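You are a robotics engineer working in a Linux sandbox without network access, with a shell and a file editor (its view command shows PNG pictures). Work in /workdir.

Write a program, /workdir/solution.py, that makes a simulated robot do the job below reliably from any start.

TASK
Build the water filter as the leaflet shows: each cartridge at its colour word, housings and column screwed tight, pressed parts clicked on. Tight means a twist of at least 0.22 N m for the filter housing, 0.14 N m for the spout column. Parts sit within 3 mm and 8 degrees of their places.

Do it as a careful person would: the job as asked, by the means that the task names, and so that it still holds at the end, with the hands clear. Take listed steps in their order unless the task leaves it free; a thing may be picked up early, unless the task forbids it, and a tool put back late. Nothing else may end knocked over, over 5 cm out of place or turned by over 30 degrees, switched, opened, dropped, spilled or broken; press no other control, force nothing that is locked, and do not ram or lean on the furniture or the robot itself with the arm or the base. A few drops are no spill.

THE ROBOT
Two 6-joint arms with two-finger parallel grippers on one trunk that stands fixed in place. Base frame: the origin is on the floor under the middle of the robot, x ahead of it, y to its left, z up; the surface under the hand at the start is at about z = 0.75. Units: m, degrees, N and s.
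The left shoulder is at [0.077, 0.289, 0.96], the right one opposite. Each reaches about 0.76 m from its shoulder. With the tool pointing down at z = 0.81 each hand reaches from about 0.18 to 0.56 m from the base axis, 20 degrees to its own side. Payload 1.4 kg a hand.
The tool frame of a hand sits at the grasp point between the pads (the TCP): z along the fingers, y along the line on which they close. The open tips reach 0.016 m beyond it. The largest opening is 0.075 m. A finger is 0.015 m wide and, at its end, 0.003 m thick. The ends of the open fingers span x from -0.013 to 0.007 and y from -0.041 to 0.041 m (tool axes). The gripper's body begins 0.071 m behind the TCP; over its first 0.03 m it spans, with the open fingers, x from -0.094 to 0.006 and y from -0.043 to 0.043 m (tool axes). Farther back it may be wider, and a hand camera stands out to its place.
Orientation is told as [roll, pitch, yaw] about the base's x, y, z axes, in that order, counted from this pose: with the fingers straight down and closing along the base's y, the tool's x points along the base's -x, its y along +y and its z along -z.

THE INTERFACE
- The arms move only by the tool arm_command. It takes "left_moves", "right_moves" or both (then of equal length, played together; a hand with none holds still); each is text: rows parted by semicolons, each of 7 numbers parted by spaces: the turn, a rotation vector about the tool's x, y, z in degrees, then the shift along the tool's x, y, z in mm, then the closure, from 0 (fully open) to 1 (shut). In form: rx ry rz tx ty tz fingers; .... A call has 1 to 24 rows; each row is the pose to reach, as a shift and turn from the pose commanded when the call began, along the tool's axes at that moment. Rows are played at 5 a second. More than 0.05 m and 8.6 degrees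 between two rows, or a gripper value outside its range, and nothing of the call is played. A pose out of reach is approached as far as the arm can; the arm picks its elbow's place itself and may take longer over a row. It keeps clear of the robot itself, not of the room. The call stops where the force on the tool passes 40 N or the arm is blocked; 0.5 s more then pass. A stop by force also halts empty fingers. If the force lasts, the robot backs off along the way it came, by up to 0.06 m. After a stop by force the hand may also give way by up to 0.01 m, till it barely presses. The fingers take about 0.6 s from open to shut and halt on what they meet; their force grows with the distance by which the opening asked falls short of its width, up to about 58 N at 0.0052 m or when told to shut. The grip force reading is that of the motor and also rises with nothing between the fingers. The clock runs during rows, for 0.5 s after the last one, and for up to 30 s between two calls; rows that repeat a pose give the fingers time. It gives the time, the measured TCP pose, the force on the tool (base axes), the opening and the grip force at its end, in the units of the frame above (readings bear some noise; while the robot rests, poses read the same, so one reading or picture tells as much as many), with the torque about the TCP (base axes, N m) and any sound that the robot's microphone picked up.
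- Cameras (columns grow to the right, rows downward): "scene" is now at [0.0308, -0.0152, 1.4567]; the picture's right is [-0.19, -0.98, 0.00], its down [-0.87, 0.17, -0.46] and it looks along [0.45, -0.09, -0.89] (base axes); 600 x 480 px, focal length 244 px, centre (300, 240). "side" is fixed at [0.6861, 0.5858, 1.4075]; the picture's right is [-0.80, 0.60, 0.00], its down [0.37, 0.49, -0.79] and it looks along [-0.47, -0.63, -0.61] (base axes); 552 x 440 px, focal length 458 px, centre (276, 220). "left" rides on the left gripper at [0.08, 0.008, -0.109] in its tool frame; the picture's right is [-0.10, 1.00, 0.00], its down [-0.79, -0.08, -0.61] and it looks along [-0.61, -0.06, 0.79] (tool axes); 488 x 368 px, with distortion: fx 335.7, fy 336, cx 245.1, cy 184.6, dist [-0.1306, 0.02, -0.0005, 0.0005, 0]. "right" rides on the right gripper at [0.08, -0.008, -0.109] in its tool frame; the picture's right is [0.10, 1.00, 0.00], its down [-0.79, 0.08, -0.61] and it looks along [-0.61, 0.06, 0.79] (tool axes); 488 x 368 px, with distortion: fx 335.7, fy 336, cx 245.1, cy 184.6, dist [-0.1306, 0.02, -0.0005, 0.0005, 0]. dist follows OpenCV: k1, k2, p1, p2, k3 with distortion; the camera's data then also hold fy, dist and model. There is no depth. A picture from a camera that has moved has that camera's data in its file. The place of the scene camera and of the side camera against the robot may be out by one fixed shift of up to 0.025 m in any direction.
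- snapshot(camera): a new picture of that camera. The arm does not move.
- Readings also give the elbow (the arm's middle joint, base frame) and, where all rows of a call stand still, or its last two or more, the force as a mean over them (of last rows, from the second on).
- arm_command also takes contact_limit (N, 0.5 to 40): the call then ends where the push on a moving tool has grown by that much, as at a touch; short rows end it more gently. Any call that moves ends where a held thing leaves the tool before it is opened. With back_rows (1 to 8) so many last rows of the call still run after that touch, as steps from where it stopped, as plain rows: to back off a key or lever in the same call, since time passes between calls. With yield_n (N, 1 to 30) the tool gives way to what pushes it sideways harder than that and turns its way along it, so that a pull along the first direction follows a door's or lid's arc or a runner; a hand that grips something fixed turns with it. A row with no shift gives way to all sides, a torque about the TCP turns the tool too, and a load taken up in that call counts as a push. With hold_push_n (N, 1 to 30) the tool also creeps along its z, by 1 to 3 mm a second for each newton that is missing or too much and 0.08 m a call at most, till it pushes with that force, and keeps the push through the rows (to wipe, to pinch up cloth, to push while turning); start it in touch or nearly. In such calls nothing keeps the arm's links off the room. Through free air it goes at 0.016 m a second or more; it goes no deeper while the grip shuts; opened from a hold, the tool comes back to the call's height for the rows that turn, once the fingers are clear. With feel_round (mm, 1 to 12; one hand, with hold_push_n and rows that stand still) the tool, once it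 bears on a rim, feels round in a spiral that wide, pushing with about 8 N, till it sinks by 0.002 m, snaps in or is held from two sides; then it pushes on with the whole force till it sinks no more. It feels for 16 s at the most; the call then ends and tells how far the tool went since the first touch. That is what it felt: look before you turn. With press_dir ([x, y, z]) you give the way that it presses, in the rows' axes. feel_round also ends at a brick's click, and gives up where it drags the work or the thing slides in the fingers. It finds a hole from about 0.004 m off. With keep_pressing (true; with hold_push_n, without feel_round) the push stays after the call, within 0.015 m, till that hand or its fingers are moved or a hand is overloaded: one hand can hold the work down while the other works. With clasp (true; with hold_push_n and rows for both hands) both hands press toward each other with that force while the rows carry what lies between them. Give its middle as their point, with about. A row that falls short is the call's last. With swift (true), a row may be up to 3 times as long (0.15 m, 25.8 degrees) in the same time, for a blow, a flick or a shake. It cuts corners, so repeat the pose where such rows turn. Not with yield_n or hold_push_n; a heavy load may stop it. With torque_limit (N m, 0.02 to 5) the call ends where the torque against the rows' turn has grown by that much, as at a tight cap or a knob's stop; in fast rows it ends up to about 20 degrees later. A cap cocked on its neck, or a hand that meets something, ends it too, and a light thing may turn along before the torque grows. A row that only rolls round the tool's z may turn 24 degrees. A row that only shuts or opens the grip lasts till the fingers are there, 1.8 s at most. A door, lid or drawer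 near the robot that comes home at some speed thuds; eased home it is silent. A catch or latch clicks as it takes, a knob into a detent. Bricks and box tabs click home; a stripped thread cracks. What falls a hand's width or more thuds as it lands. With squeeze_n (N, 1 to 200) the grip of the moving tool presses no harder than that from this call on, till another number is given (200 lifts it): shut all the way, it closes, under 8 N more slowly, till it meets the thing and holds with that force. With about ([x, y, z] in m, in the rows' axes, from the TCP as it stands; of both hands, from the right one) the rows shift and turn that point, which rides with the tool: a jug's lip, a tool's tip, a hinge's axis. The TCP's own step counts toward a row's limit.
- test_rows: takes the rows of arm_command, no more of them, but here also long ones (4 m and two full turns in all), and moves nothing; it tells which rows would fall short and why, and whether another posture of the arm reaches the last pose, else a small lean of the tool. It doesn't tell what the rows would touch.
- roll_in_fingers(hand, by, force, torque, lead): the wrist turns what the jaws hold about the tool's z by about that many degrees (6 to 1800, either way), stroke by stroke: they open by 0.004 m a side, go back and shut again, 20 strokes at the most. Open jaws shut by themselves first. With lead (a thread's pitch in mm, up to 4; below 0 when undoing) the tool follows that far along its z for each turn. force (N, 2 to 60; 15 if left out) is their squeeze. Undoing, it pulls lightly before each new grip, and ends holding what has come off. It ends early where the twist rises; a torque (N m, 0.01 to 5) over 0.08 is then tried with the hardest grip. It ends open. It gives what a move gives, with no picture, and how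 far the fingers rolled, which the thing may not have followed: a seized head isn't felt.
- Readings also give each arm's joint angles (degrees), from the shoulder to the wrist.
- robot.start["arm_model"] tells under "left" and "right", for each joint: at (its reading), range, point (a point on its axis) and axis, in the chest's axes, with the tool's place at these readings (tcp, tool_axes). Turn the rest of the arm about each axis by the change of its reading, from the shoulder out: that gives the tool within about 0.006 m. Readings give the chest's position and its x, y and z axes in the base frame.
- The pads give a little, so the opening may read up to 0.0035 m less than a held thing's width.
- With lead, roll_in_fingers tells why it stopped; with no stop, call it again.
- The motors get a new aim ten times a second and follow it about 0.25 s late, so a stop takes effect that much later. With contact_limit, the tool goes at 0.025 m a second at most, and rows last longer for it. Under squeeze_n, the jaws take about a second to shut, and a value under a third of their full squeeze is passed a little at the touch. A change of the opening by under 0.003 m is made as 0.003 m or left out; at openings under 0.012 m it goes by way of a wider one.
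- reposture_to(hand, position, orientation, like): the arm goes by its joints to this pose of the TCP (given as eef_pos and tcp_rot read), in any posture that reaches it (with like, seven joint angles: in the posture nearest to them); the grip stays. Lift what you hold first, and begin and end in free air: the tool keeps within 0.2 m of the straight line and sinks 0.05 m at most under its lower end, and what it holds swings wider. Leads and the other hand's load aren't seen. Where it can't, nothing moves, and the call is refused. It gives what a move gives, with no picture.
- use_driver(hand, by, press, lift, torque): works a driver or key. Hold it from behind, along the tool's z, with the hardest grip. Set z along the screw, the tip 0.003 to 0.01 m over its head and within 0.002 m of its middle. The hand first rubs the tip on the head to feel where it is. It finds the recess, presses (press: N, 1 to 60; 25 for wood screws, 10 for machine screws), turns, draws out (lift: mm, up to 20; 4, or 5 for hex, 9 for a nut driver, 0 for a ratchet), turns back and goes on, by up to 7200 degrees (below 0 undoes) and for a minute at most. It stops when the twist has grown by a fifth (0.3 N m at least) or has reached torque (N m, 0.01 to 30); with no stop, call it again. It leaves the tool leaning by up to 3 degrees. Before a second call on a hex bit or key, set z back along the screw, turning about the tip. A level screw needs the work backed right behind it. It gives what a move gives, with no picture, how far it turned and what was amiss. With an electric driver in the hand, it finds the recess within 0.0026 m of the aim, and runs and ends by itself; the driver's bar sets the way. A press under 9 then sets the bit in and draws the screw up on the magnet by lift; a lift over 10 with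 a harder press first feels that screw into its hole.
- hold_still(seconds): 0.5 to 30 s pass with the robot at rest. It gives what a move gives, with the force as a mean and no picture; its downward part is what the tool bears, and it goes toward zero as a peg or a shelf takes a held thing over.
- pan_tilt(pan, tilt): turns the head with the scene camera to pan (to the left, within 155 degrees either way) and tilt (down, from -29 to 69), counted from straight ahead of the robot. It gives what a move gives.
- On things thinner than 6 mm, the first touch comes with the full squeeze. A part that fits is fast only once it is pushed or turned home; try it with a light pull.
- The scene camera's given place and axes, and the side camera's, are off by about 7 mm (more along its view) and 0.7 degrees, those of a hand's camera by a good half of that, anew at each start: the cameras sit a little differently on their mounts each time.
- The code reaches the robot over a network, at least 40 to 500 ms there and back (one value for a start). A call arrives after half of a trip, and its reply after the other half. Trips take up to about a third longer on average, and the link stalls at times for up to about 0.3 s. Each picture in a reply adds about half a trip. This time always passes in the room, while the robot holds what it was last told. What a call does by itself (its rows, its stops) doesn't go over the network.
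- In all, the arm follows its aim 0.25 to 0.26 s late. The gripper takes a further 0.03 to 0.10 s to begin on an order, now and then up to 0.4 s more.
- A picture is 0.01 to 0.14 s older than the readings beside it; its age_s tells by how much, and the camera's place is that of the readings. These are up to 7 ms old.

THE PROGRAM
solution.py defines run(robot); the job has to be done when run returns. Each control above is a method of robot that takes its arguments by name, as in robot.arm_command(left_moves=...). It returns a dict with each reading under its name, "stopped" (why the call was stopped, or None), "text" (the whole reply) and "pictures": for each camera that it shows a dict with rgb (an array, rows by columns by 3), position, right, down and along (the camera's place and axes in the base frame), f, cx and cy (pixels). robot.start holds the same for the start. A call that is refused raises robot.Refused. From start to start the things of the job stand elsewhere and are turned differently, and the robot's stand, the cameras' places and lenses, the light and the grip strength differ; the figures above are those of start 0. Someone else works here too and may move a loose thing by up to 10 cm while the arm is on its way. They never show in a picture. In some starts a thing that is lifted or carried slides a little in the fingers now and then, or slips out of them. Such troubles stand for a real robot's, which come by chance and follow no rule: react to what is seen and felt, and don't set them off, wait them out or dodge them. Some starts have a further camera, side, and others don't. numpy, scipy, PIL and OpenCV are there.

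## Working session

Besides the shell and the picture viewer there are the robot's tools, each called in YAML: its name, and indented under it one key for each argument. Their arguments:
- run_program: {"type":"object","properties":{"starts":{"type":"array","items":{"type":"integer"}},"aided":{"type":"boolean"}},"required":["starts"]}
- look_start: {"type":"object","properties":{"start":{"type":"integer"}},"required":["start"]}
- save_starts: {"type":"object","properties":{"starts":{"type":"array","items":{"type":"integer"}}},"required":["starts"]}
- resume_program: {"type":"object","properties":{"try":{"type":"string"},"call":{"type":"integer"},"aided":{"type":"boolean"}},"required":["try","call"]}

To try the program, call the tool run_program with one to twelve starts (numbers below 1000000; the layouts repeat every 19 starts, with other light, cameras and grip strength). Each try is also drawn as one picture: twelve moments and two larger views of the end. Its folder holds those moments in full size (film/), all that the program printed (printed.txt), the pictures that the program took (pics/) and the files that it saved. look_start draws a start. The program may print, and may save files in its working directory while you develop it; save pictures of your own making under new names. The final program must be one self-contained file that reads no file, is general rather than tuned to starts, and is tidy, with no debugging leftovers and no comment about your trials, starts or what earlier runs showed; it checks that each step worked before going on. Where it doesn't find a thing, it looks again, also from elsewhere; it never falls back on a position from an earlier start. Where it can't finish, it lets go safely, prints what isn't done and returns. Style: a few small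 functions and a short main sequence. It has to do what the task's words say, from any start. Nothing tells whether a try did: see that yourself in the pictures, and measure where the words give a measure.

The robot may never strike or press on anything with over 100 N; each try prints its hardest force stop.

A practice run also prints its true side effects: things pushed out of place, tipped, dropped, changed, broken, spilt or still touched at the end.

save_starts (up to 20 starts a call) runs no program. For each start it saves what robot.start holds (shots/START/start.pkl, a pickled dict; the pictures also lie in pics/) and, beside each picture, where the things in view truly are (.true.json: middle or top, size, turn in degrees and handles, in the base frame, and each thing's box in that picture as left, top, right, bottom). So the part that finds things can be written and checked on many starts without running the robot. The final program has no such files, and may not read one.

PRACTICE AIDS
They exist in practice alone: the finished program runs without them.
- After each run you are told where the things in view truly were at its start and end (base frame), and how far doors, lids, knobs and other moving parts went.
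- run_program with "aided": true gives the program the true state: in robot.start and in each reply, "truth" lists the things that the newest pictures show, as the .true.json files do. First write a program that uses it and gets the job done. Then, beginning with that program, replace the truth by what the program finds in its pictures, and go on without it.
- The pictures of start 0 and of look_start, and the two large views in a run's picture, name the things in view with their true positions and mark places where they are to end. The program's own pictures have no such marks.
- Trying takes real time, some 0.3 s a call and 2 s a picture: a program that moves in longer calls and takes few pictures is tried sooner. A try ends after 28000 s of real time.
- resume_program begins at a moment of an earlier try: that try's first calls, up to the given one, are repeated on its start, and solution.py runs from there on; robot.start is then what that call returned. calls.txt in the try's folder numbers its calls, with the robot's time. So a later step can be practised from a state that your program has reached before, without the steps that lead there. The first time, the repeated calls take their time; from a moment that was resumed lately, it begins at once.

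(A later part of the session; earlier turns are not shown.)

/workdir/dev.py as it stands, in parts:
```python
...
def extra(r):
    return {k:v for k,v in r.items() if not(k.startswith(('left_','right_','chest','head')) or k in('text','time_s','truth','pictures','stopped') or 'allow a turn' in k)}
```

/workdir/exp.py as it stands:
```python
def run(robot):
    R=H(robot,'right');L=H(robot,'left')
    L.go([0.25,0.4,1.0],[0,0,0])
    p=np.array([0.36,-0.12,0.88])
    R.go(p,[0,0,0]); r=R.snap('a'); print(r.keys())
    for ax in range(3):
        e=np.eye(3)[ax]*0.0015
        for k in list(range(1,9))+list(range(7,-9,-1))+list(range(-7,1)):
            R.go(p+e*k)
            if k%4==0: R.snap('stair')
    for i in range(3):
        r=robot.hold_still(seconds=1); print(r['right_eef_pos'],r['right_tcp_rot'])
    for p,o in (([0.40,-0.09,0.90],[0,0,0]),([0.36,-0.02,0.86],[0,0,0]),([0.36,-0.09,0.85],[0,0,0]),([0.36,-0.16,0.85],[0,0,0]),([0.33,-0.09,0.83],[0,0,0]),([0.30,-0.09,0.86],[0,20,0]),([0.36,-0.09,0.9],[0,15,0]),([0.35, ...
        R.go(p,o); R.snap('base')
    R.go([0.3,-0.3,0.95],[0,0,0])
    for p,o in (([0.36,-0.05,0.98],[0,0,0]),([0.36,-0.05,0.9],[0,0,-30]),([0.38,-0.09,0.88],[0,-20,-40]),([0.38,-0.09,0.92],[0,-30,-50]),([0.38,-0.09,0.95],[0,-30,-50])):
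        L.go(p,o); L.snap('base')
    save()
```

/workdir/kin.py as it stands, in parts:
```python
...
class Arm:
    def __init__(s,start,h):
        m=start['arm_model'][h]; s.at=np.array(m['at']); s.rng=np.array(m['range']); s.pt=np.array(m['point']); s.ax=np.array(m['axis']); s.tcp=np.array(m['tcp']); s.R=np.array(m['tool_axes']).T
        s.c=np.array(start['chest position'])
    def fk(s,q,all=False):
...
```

View /workdir/v/a.png

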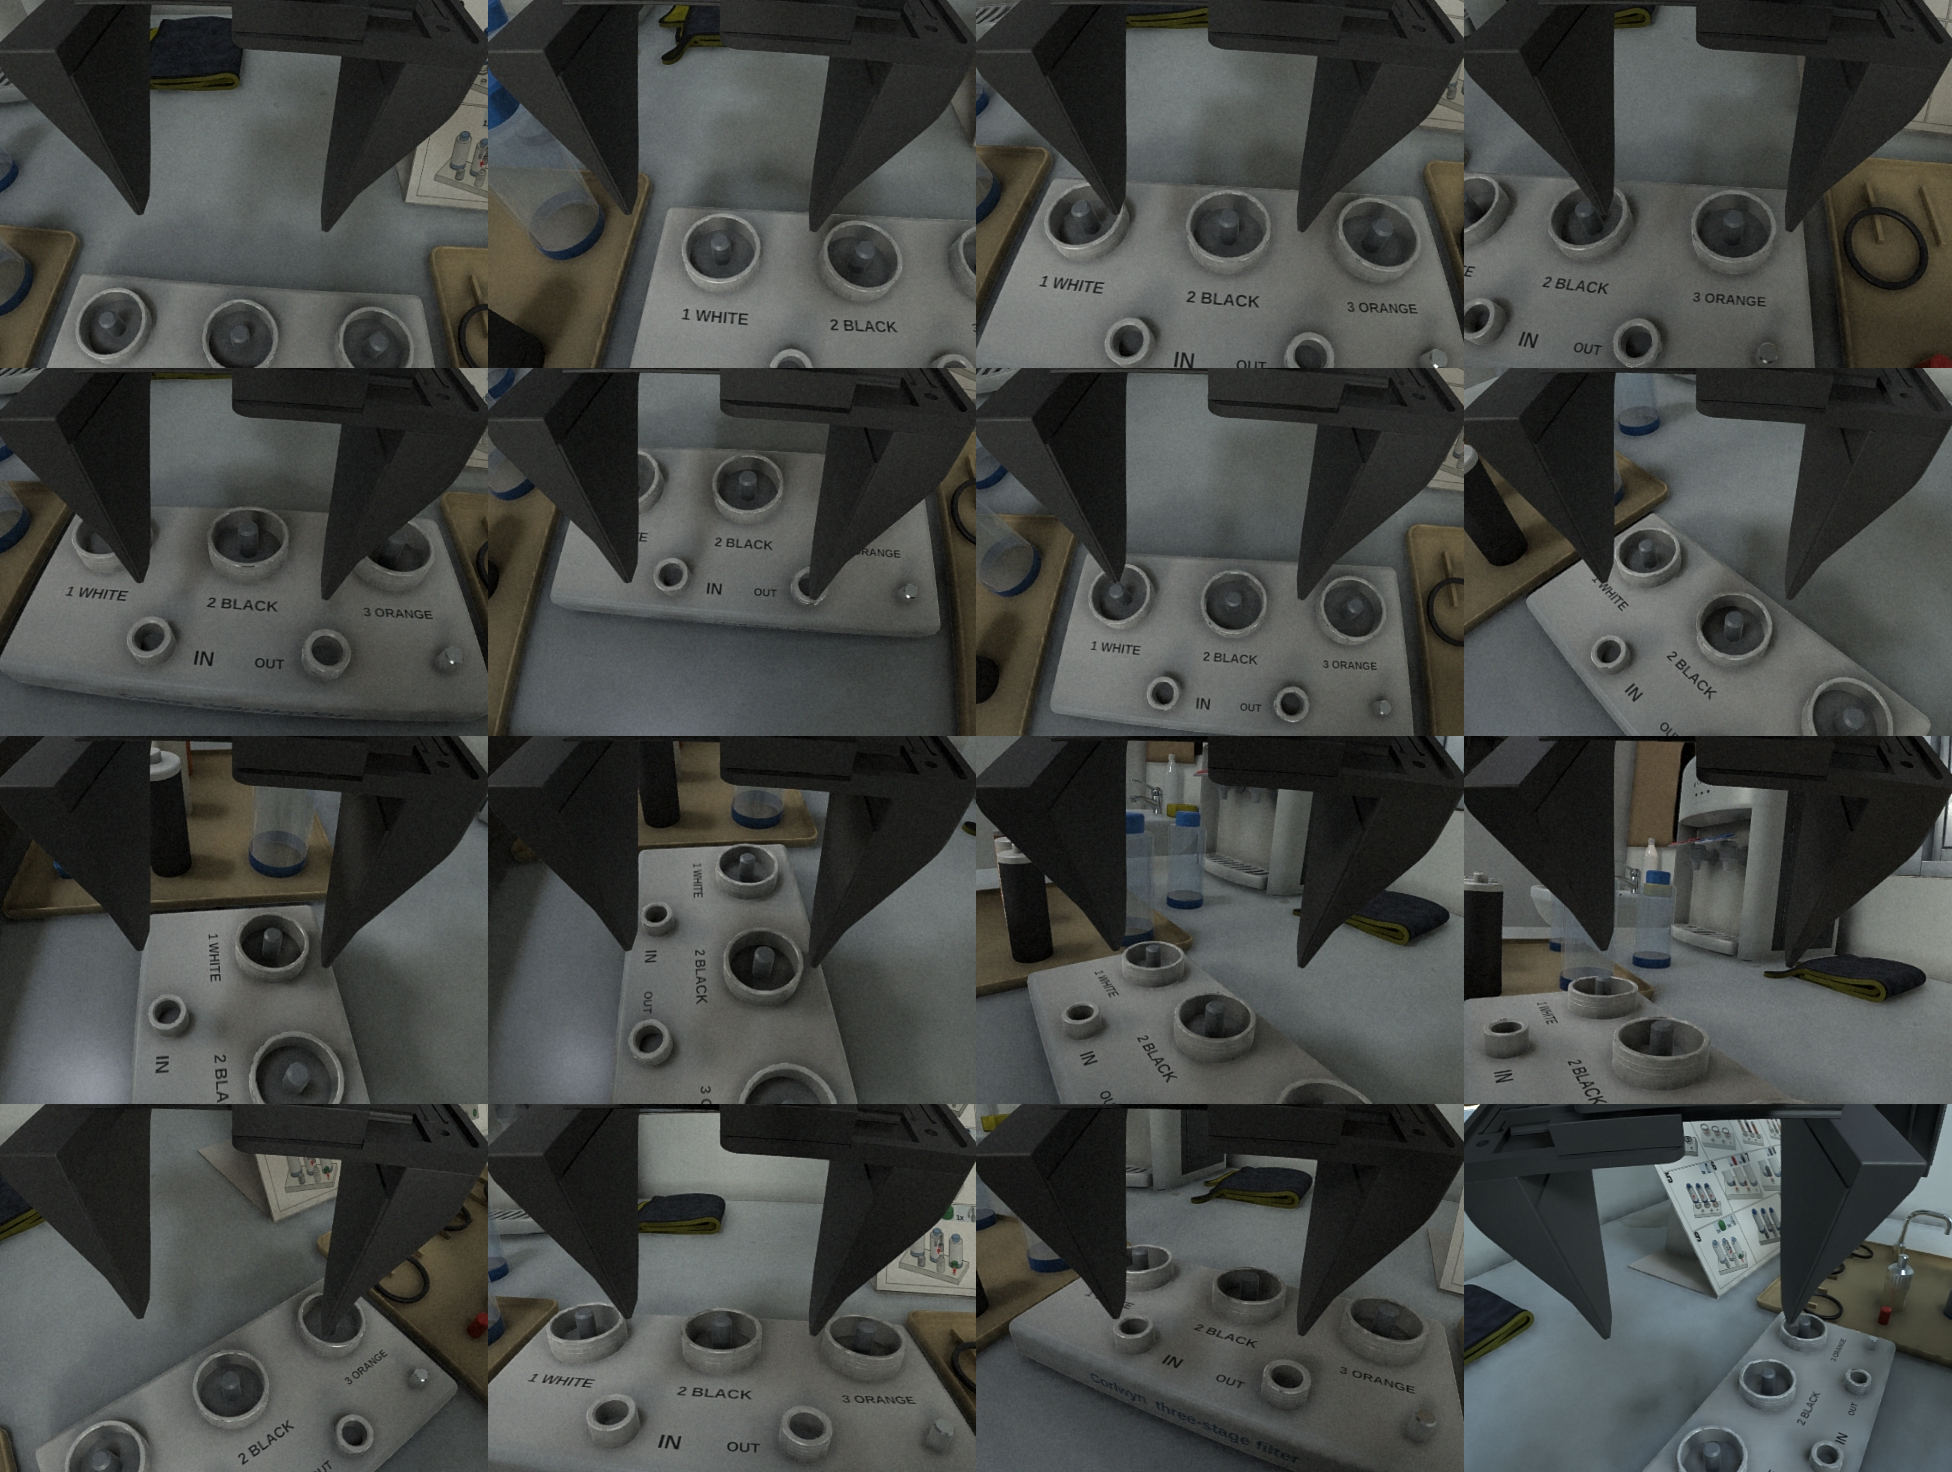

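```bash
cd /workdir; cat > vis.py <<'E'
import numpy as np, cv2, pickle
from scipy.spatial.transform import Rotation as Ro
np.set_printoptions(precision=4,suppress=True,linewidth=200)
R0=np.diag([-1.,1,-1])
def rpy2R(r): return Ro.from_euler('xyz',r,degrees=True).as_matrix()@R0
def T_(R,p):
    T=np.eye(4);T[:3,:3]=R;T[:3,3]=p;return T
def ortho(M):
    u,_,v=np.linalg.svd(M);return u@v
def camT(pic): return T_(ortho(np.array([pic['right'],pic['down'],pic['along']]).T),pic['position'])
def toolT(r,h): return T_(rpy2R(r[h+'_tcp_rot']),r[h+'_eef_pos'])
def expT(x): return T_(Ro.from_rotvec(x[:3]).as_matrix(),x[3:6])
def logT(T): return np.r_[Ro.from_matrix(T[:3,:3]).as_rotvec(),T[:3,3]]
def proj(pic,T,P):
    c=(np.asarray(P)-T[:3,3])@T[:3,:3]; x=c[...,0]/c[...,2]; y=c[...,1]/c[...,2]
    k1,k2,p1,p2,k3=pic.get('dist',np.zeros(5)); r2=x*x+y*y; s=1+k1*r2+k2*r2*r2
    return np.stack([pic['f']*(x*s+2*p1*x*y+p2*(r2+2*x*x))+pic['cx'],pic.get('fy',pic['f'])*(y*s+p1*(r2+2*y*y)+2*p2*x*y)+pic['cy']],-1)
def rays(pic,T,uv):
    K=np.array([[pic['f'],0,pic['cx']],[0,pic.get('fy',pic['f']),pic['cy']],[0,0,1]])
    n=cv2.undistortPoints(np.asarray(uv,float).reshape(-1,1,2),K,np.array(pic.get('dist',np.zeros(5)),float)).reshape(-1,2)
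    return np.c_[n,np.ones(len(n))]@T[:3,:3].T
def onplane(pic,T,uv,z):
    d=rays(pic,T,uv); return T[:3,3]+d*((z-T[2,3])/d[:,2:3])
def snaps(path):
    return [(l[1],l[2],l[4],l[4]['pictures'][l[1]]) for l in pickle.load(open(path,'rb')) if l[0]=='snap']
def show(rgb,out,s=3,box=None,grid=None,gain=1.5,pts=()):
    im=np.clip(rgb*gain,0,255).astype(np.uint8); x0,y0,x1,y1=box or (0,0,im.shape[1],im.shape[0])
    im=cv2.resize(im[y0:y1,x0:x1],None,fx=s,fy=s,interpolation=cv2.INTER_CUBIC)
    for P,col in pts:
        for u,v in np.reshape(P,(-1,2)):
            if np.isfinite(u+v) and abs(u)+abs(v)<1e4: cv2.circle(im,(int(((u-x0+.5)*s-.5)*16),int(((v-y0+.5)*s-.5)*16)),14,col,-1,cv2.LINE_AA,4)
    if grid:
        for x in range(-(-x0//grid)*grid,x1,grid): cv2.putText(im,str(x),(int((x-x0+.5)*s),12),0,.4,(255,255,0)); cv2.line(im,(int((x-x0+.5)*s),0),(int((x-x0+.5)*s),20),(255,255,0))
        for y in range(-(-y0//grid)*grid,y1,grid): cv2.putText(im,str(y),(0,int((y-y0+.5)*s)),0,.4,(255,255,0)); cv2.line(im,(0,int((y-y0+.5)*s)),(20,int((y-y0+.5)*s)),(255,255,0))
    if out: cv2.imwrite(out,im[...,::-1])
    return im
def tile(ims,out,cols,rot=False):
    h=max(i.shape[0] for i in ims);w=max(i.shape[1] for i in ims)
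    W=np.zeros((h*(-(-len(ims)//cols)),w*cols,3),np.uint8)
    for k,i in enumerate(ims):
        if rot: i=i[::-1,::-1]
        W[k//cols*h:k//cols*h+i.shape[0],k%cols*w:k%cols*w+i.shape[1]]=i
    cv2.imwrite(out,W[...,::-1])
E
python3 - <<'E'
from vis import *
S=[s for s in snaps('runs/004_start0/log.pkl') if s[1]=='base']
h,_,r,pic=S[4]
T=camT(pic); print(np.linalg.inv(toolT(r,h))@T)
ims=[]
for k in (4,6):
    h,_,r,pic=S[k];T=camT(pic)
    u,v=np.meshgrid(np.arange(-150,150,.2),np.arange(90,-90,-.2))
    P=np.stack([0.35+v/1000,-0.09-u/1000,np.full(u.shape,0.78)],-1)
    m=proj(pic,T,P).astype(np.float32)
    im=cv2.remap(pic['rgb'],m[...,0],m[...,1],cv2.INTER_CUBIC)
    im=np.clip(im*1.6,0,255).astype(np.uint8)
    for x in range(-140,150,20): cv2.putText(im,str(x),((x+150)*5,12),0,.4,(255,255,0));cv2.line(im,((x+150)*5,0),((x+150)*5,900),(255,255,0)) if x%100==0 else 0
    for y in range(-80,90,20): cv2.putText(im,str(y),(0,(90-y)*5),0,.4,(255,255,0))
    ims.append(im)
tile(ims,'v/a.png',1)
E
```

```text
Traceback (most recent call last):
  File "<stdin>", line 4, in <module>
  File "/workdir/vis.py", line 11, in toolT
    def toolT(r,h): return T_(rpy2R(r[h+'_tcp_rot']),r[h+'_eef_pos'])
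                                    ~^^^^^^^^^^^^^^
KeyError: 'right_tcp_rot'
```

View /workdir/v/a.png

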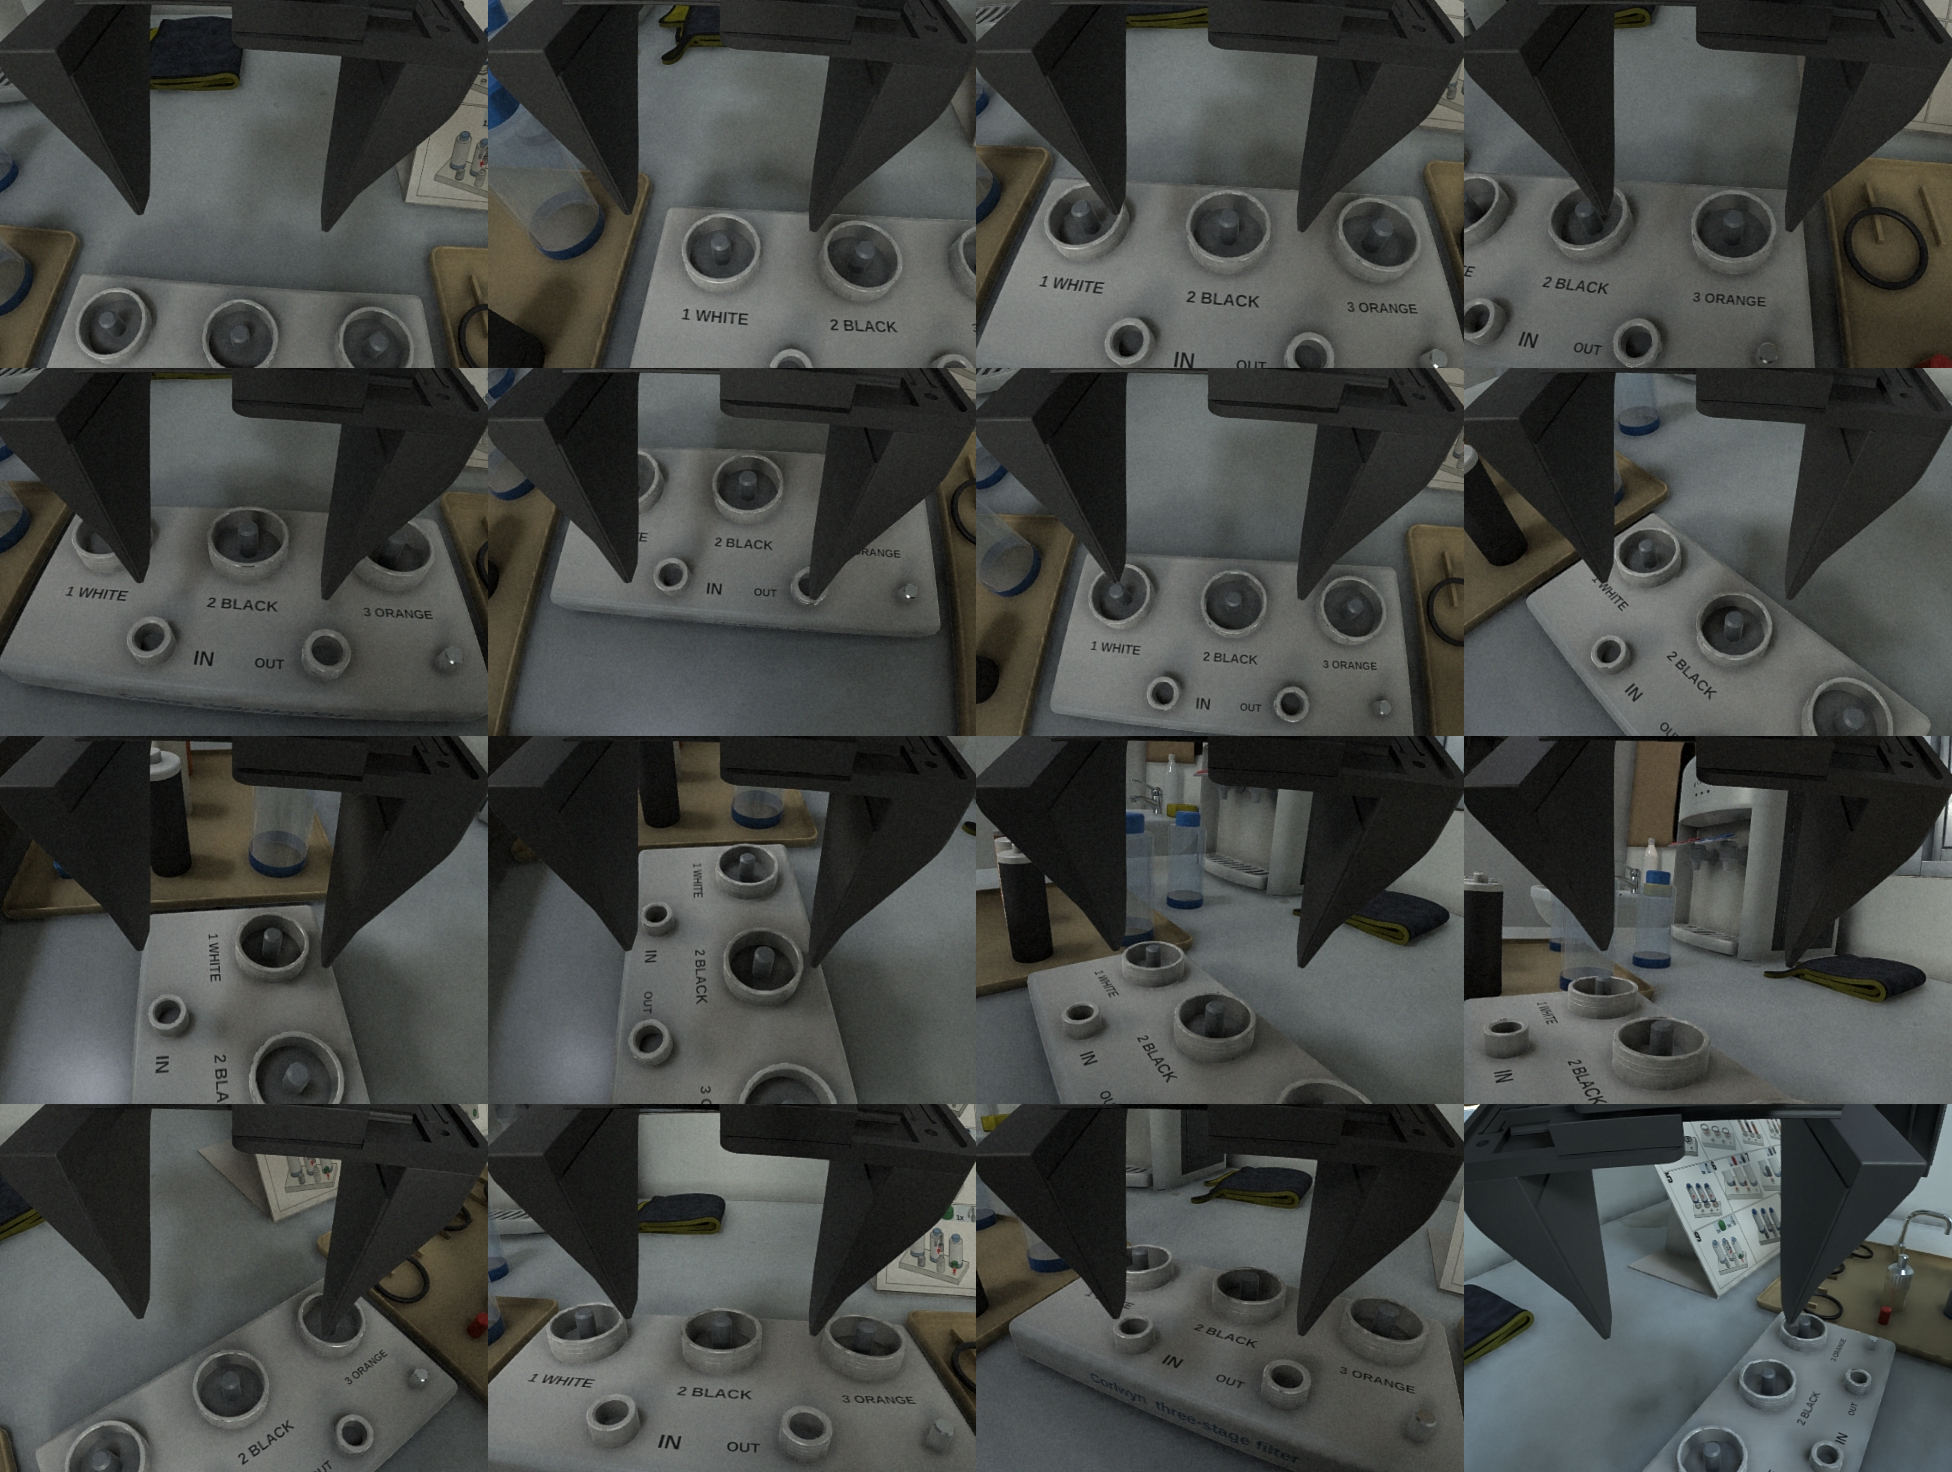

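```bash
cd /workdir; sed -i "s/return \[(l\[1\],l\[2\],l\[4\],/return [(l[1],l[2],l[3],/" vis.py; python3 - <<'E'
from vis import *
S=[s for s in snaps('runs/004_start0/log.pkl') if s[1]=='base']
for k in (0,4,9,12):
    h,_,r,pic=S[k];print(logT(np.linalg.inv(toolT(r,h))@camT(pic)))
ims=[]
for k in (6,):
    h,_,r,pic=S[k];T=camT(pic)
    u,v=np.meshgrid(np.arange(-150,150,.2),np.arange(90,-90,-.2))
    P=np.stack([0.35+v/1000,-0.09-u/1000,np.full(u.shape,0.78)],-1)
    m=proj(pic,T,P).astype(np.float32)
    im=cv2.remap(pic['rgb'],m[...,0],m[...,1],cv2.INTER_CUBIC)
    im=np.clip(im*1.6,0,255).astype(np.uint8)
    for x in range(-140,150,20): cv2.putText(im,str(x),((x+150)*5,12),0,.4,(255,255,0));cv2.line(im,((x+150)*5,0),((x+150)*5,900),(255,255,0)) if x%100==0 else 0
    for y in range(-80,90,20): cv2.putText(im,str(y),(0,(90-y)*5),0,.4,(255,255,0))
    ims.append(im)
tile(ims,'v/a.png',1)
E
```

```text
[-0.536  -0.4842  1.4161  0.08   -0.0067 -0.1098]
[-0.535  -0.4831  1.415   0.0803 -0.0066 -0.1101]
[-0.5343 -0.4844  1.4153  0.0789 -0.008  -0.1099]
[-0.5344 -0.4825  1.4156  0.0808 -0.0069 -0.11  ]
```

View /workdir/v/a.png

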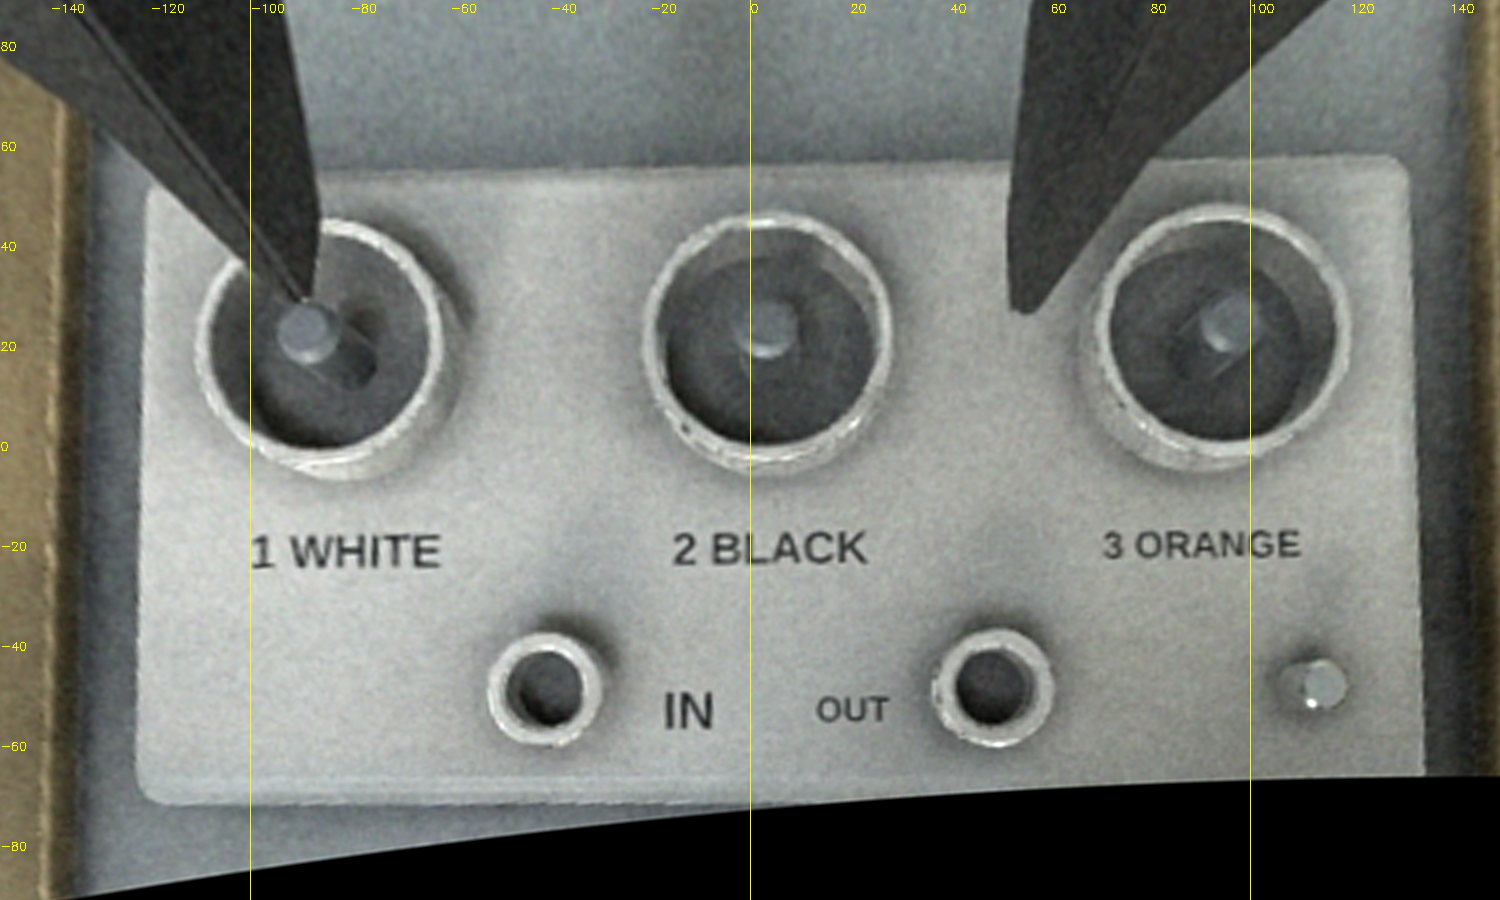

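```bash
cd /workdir; cat > ba.py <<'E'
from vis import *
from scipy.optimize import least_squares
from scipy.ndimage import map_coordinates
S=snaps('runs/004_start0/log.pkl')
S=[s for s in S if s[1]=='base']+[s for s in S if s[1]!='base'][::3]
B=T_(Ro.from_euler('z',-90,degrees=True).as_matrix(),[.35,-.09,.75])
for s in S:
    g=s[3]['rgb'].astype(np.float32).mean(2); s[3]['g']=np.log(cv2.GaussianBlur(g,(0,0),.6)+15)
    s[3]['ok']=cv2.erode((cv2.morphologyEx((cv2.GaussianBlur(g,(0,0),1)<48).astype(np.uint8),cv2.MORPH_OPEN,np.ones((9,9)))==0).astype(np.uint8),np.ones((7,7)))
names='a sy sz ri ro px py pz pi po H w gz gr'.split()
m=np.array([83,24,45,20.5,23,42,-42,42,7,10.7,30,62.5,51,5.5])/1000
LAB=np.array([(-83,-14),(0,-14),(83,-14),(-14,-46),(18,-46)])/1000; LW=[22,22,22,8,10]
lab=LAB.copy()
def rect(pic,T,c,hw,hh,z,res=.00025):
    u,v=np.meshgrid(np.arange(-hw,hw+res/2,res),np.arange(-hh,hh+res/2,res))
    uv=proj(pic,T,np.stack([c[0]+u,c[1]+v,np.full(u.shape,z)],-1)).astype(np.float32)
    return cv2.remap(pic['g'],uv[...,0],uv[...,1],cv2.INTER_LINEAR,borderMode=cv2.BORDER_REPLICATE),cv2.remap(pic['ok'],uv[...,0],uv[...,1],cv2.INTER_NEAREST)
def hp(a): return a-cv2.GaussianBlur(a,(0,0),12)
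Ts=[np.linalg.inv(B)@camT(s[3]) for s in S]
def pts(m):
    a,sy,sz,ri,ro,px,py,pz,pi,po,H,w,gz,gr=m; P=[];N=[];G=[]
    def circ(x,y,z,r,pol,n):
        t=np.arange(n)*2*np.pi/n; e=np.c_[np.cos(t),np.sin(t),0*t]; P.append(e*r+[x,y,z]);N.append(e);G.append(np.full(n,pol))
    for k in(-1,0,1): circ(k*a,sy,sz,ri,1,36);circ(k*a,sy,sz,ro,-1,36);circ(k*a,sy,gz,gr,-1,12)
    for k in(-1,1): circ(k*px,py,pz,pi,1,18);circ(k*px,py,pz,po,-1,18)
    return np.vstack(P),np.vstack(N),np.hstack(G)
def edges(pic,T,P,N,G,L):
    uv=proj(pic,T,P); t=proj(pic,T,P+np.cross([0,0,1],N)*1e-4)-uv; n=t[:,::-1]*[1,-1]; n/=np.linalg.norm(n,axis=1)[:,None]
    n*=np.sign(((proj(pic,T,P+N*1e-4)-uv)*n).sum(1))[:,None]
    s=np.arange(-L-.5,L+.51,.25); q=uv[:,None]+s[:,None]*n[:,None]
    v=map_coordinates(pic['g'],[q[...,1],q[...,0]],order=3,mode='nearest'); d=(v[:,4:]-v[:,:-4])*G[:,None]; k=d.argmax(1); st=d.max(1)
    ok=(map_coordinates(pic['ok'],[uv[:,1],uv[:,0]],order=0)>0)&(st>.04)&(k>0)&(k<d.shape[1]-1)
    return uv+s[k+2][:,None]*n,n,ok
# first view by hand
h,_,r,pic=S[6]; T=Ts[6]
q=np.array([(346,551),(770,549),(1201,545),(689,711),(852,709),(768,335),(1223,332),(321,342),(545,689),(993,686)],float)
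uv=proj(pic,T,np.c_[q[:,0]/5000-.15,.09-q[:,1]/5000,np.full(len(q),.03)])
P=np.r_[np.c_[LAB,np.full(5,.03)],[(0,.024,.045),(.083,.024,.045),(-.083,.024,.045),(-.042,-.042,.042),(.042,-.042,.042)]]
x=least_squares(lambda x:(proj(pic,T@expT(x),P)-uv).ravel(),np.zeros(6)); Ts[6]=T@expT(x.x); print(x.x,x.fun.round(1))
for i in range(len(S)):
    if i!=6 and S[i][0]=='right': Ts[i]=Ts[i]@expT(x.x)
tpl=[hp(rect(pic,Ts[6],c,w/1000,.006,.03)[0]) for c,w in zip(LAB,LW)]
def labels(pic,T,L):
    out=[]
    for j,(c,w) in enumerate(zip(lab,LW)):
        a,ok=rect(pic,T,c,w/1000+L,.006+L,m[10]); r=cv2.matchTemplate(hp(a),tpl[j],cv2.TM_CCOEFF_NORMED); y,x=np.unravel_index(r.argmax(),r.shape)
        if r.max()>.55 and 0<x<r.shape[1]-1 and 0<y<r.shape[0]-1 and ok[y:y+tpl[j].shape[0],x:x+tpl[j].shape[1]][8:-8,8:-8].all():
            dx=(r[y,x-1]-r[y,x+1])/2/(r[y,x-1]+r[y,x+1]-2*r[y,x]);dy=(r[y-1,x]-r[y+1,x])/2/(r[y-1,x]+r[y+1,x]-2*r[y,x])
            out.append((j,proj(pic,T,np.r_[c+np.array([x+dx,y+dy])*.00025-L,m[10]])))
    return out
for it,(LL,L) in enumerate([(.016,0),(.008,0),(.004,4),(.003,3),(.002,2),(.002,2),(.002,1.5),(.002,1.5)]):
    obs=[(labels(s[3],T,LL),edges(s[3],T,*pts(m),L) if L else None) for s,T in zip(S,Ts)]
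    def res(x):
        mm=m+x[:14];lb=lab+x[14:24].reshape(5,2);P=pts(mm)[0]
        R=[x[:24]*(300 if it>2 else 1e5),[(mm[0]-.083)*1e6,(mm[1]-.024)*1e6,(mm[10]-.03)*1e6]]
        for i,(s,T,(lo,eo)) in enumerate(zip(S,Ts,obs)):
            d=x[24+6*i:30+6*i];Ti=T@expT(d); R.append(d*(np.array([1,1,1,5,5,5])*(30 if it<2 else 3)))
            if lo: R.append((proj(s[3],Ti,np.array([[*lb[j],mm[10]] for j,_ in lo]))-np.array([u for _,u in lo])).ravel()*3)
            if eo: R.append((((proj(s[3],Ti,P)-eo[0])*eo[1]).sum(1))[eo[2]])
        return np.hstack(R)
    o=least_squares(res,np.zeros(24+6*len(S)),loss='soft_l1',f_scale=.4,x_scale=.001,max_nfev=8); x=o.x
    m=m+x[:14];lab=lab+x[14:24].reshape(5,2);Ts=[T@expT(x[24+6*i:30+6*i]) for i,T in enumerate(Ts)]
    print(it,np.median(abs(o.fun)).round(3),dict(zip(names,(m*1000).round(2).tolist())))
print(lab*1000,[len(o[0]) for o in obs])
pickle.dump((Ts,m,lab,tpl),open('ba.pkl','wb'))
X=np.linalg.inv(toolT(S[0][2],'right'))@camT(S[0][3])
for s,T in zip(S,Ts):
    if s[0]!='right':continue
    A=camT(s[3])@np.linalg.inv(X); Tt=B@T@np.linalg.inv(X); e=logT(np.linalg.inv(A)@Tt)
    print(A[:3,3].round(3),s[2]['right_tcp_rot'],np.degrees(e[:3]).round(1),(e[3:]*1000).round(1))
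tile([show(S[i][3]['rgb'],None,2,pts=[(proj(S[i][3],Ts[i],pts(m)[0]),(255,0,0)),(proj(S[i][3],Ts[i],[[x,y,.03] for x in np.linspace(-.125,.125,40) for y in(-.0625,.0625)]+[[x,y,.03] for y in np.linspace(-.0625,.0625,20) for x in(-.125,.125)]),(0,255,0))]) for i in (6,10)],'v/a.png',2,True)
E
python3 ba.py
```

```text
[-0.0287  0.0325  0.0119 -0.0056 -0.0029  0.0051] [-1.   0.4  0.6  0.4  1.2 -0.4 -2.  -0.3 -2.2 -0.9  0.9  0.6  0.9  0.9 -0.3  1.2  1.4 -0.2  0.3 -1.5]
0 0.095 {'a': 83.0, 'sy': 24.0, 'sz': 45.0, 'ri': 20.5, 'ro': 23.0, 'px': 42.0, 'py': -42.0, 'pz': 42.0, 'pi': 7.0, 'po': 10.7, 'H': 30.0, 'w': 62.5, 'gz': 51.0, 'gr': 5.5}
1 0.041 {'a': 83.0, 'sy': 24.0, 'sz': 45.0, 'ri': 20.5, 'ro': 23.0, 'px': 42.0, 'py': -42.0, 'pz': 42.0, 'pi': 7.0, 'po': 10.7, 'H': 30.0, 'w': 62.5, 'gz': 51.0, 'gr': 5.5}
2 0.644 {'a': 83.0, 'sy': 24.0, 'sz': 45.0, 'ri': 20.32, 'ro': 23.16, 'px': 41.77, 'py': -41.4, 'pz': 41.75, 'pi': 7.0, 'po': 10.7, 'H': 30.0, 'w': 62.5, 'gz': 50.99, 'gr': 5.5}
3 0.526 {'a': 83.0, 'sy': 24.0, 'sz': 45.02, 'ri': 20.27, 'ro': 23.16, 'px': 41.65, 'py': -41.01, 'pz': 41.5, 'pi': 7.18, 'po': 10.74, 'H': 30.0, 'w': 62.5, 'gz': 50.23, 'gr': 5.67}
4 0.241 {'a': 83.0, 'sy': 24.0, 'sz': 44.06, 'ri': 20.22, 'ro': 23.13, 'px': 41.51, 'py': -40.85, 'pz': 41.25, 'pi': 7.2, 'po': 10.66, 'H': 30.0, 'w': 62.5, 'gz': 49.3, 'gr': 5.69}
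5 0.185 {'a': 83.0, 'sy': 24.0, 'sz': 44.21, 'ri': 20.28, 'ro': 23.21, 'px': 41.5, 'py': -40.75, 'pz': 41.35, 'pi': 7.14, 'po': 10.6, 'H': 30.0, 'w': 62.5, 'gz': 49.3, 'gr': 5.69}
6 0.214 {'a': 83.0, 'sy': 24.0, 'sz': 44.32, 'ri': 20.3, 'ro': 23.23, 'px': 41.47, 'py': -40.77, 'pz': 41.39, 'pi': 7.13, 'po': 10.6, 'H': 30.0, 'w': 62.5, 'gz': 49.38, 'gr': 5.73}
7 0.24 {'a': 83.0, 'sy': 24.0, 'sz': 44.33, 'ri': 20.3, 'ro': 23.23, 'px': 41.47, 'py': -40.77, 'pz': 41.39, 'pi': 7.13, 'po': 10.59, 'H': 30.0, 'w': 62.5, 'gz': 49.39, 'gr': 5.74}
[[-82.1327 -12.8346]
 [ -0.4415 -13.2628]
 [ 81.9958 -13.7091]
 [-14.4155 -44.7522]
 [ 17.1432 -45.0348]] [0, 2, 3, 4, 5, 3, 5, 2, 2, 4, 3, 2, 2, 5, 4, 0, 0, 0, 0, 0, 3, 3, 5, 3, 3, 3, 3, 3, 3]
[ 0.398 -0.092  0.902] [0.4, -0.2, 0.0] [-1.2 -2.6  0.5] [-3.2 -0.8  2.3]
[ 0.359 -0.019  0.866] [0.5, 0.0, 0.0] [-1.6 -1.7  0.4] [-2.5  1.2  3.5]
[ 0.357 -0.089  0.846] [-0.2, 0.8, -0.3] [-1.3 -1.8  0.3] [-2.   0.6  4.1]
[ 0.355 -0.16   0.846] [-0.2, 0.9, -0.4] [-1.1 -2.1  0.3] [-2.9 -1.5  3.9]
[ 0.327 -0.093  0.832] [0.1, 0.4, 0.0] [-1.3 -1.9  0.4] [-2.6 -0.3  3.8]
[ 0.298 -0.09   0.861] [-0.2, 19.3, 0.0] [-1.4 -2.6 -0.2] [-3.9  0.9  8. ]
[ 0.357 -0.088  0.902] [0.4, 14.7, -0.3] [-1.4 -2.7 -0.1] [-3.3  1.1  5.9]
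[ 0.351 -0.09   0.876] [0.5, 0.7, 39.4] [ 0.2 -2.3  0.6] [-4.8 -0.3  4.3]
[ 0.348 -0.053  0.862] [0.4, 0.2, 79.4] [ 1.4 -1.9  0.6] [-7.2 -1.6  4.2]
[ 0.351 -0.118  0.856] [0.6, 0.4, 79.8] [ 1.5 -1.7  0.3] [-7.4 -1.2  3.9]
[ 0.35  -0.119  0.857] [-0.2, -29.3, 50.4] [ 0.8 -2.  -0.4] [-6.7 -1.1 -0.3]
[ 0.373 -0.118  0.844] [-0.2, -44.9, 50.0] [ 0.7 -2.  -0.7] [-8.  -1.7 -2.2]
[ 0.368 -0.099  0.881] [0.3, -0.5, -39.4] [-2.4 -0.9  0.1] [-0.6 -1.   1.8]
[ 0.33  -0.099  0.837] [0.2, -24.3, -0.7] [-1.3 -1.5  0.9] [-2.4  0.5 -0.1]
[ 0.301 -0.102  0.827] [-0.4, -19.6, 19.5] [-0.6 -2.   0.7] [-3.5  0.4  1. ]
[ 0.358 -0.122  0.881] [0.3, 0.1, -0.1] [-1.2 -2.2  0.5] [-2.9 -1.4  3. ]
[ 0.367 -0.119  0.879] [0.3, 0.1, -0.2] [-1.3 -2.   0.3] [-3.1 -0.4  3.3]
[ 0.348 -0.12   0.877] [-0.2, 1.0, 0.0] [-1.2 -2.   0.4] [-3.2 -1.4  3.5]
[ 0.359 -0.115  0.881] [0.5, -0.2, -0.1] [-1.2 -2.3  0.5] [-3.1 -1.3  2.9]
[ 0.359 -0.118  0.878] [0.1, 0.5, -0.3] [-1.2 -2.1  0.2] [-2.4  0.5  3.2]
[ 0.357 -0.128  0.877] [-0.2, 1.0, -0.1] [-1.2 -2.3  0.5] [-3.2 -1.9  3.2]
[ 0.358 -0.121  0.886] [-0.1, 0.9, 0.0] [-1.2 -2.3  0.5] [-3.3 -1.4  3.4]
[ 0.361 -0.119  0.88 ] [0.4, -0.3, 0.0] [-1.2 -2.1  0.5] [-3.2 -1.5  2.7]
[ 0.359 -0.12   0.878] [0.1, 0.3, -0.1] [-1.3 -2.2  0.4] [-3.2 -1.   3.6]
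```

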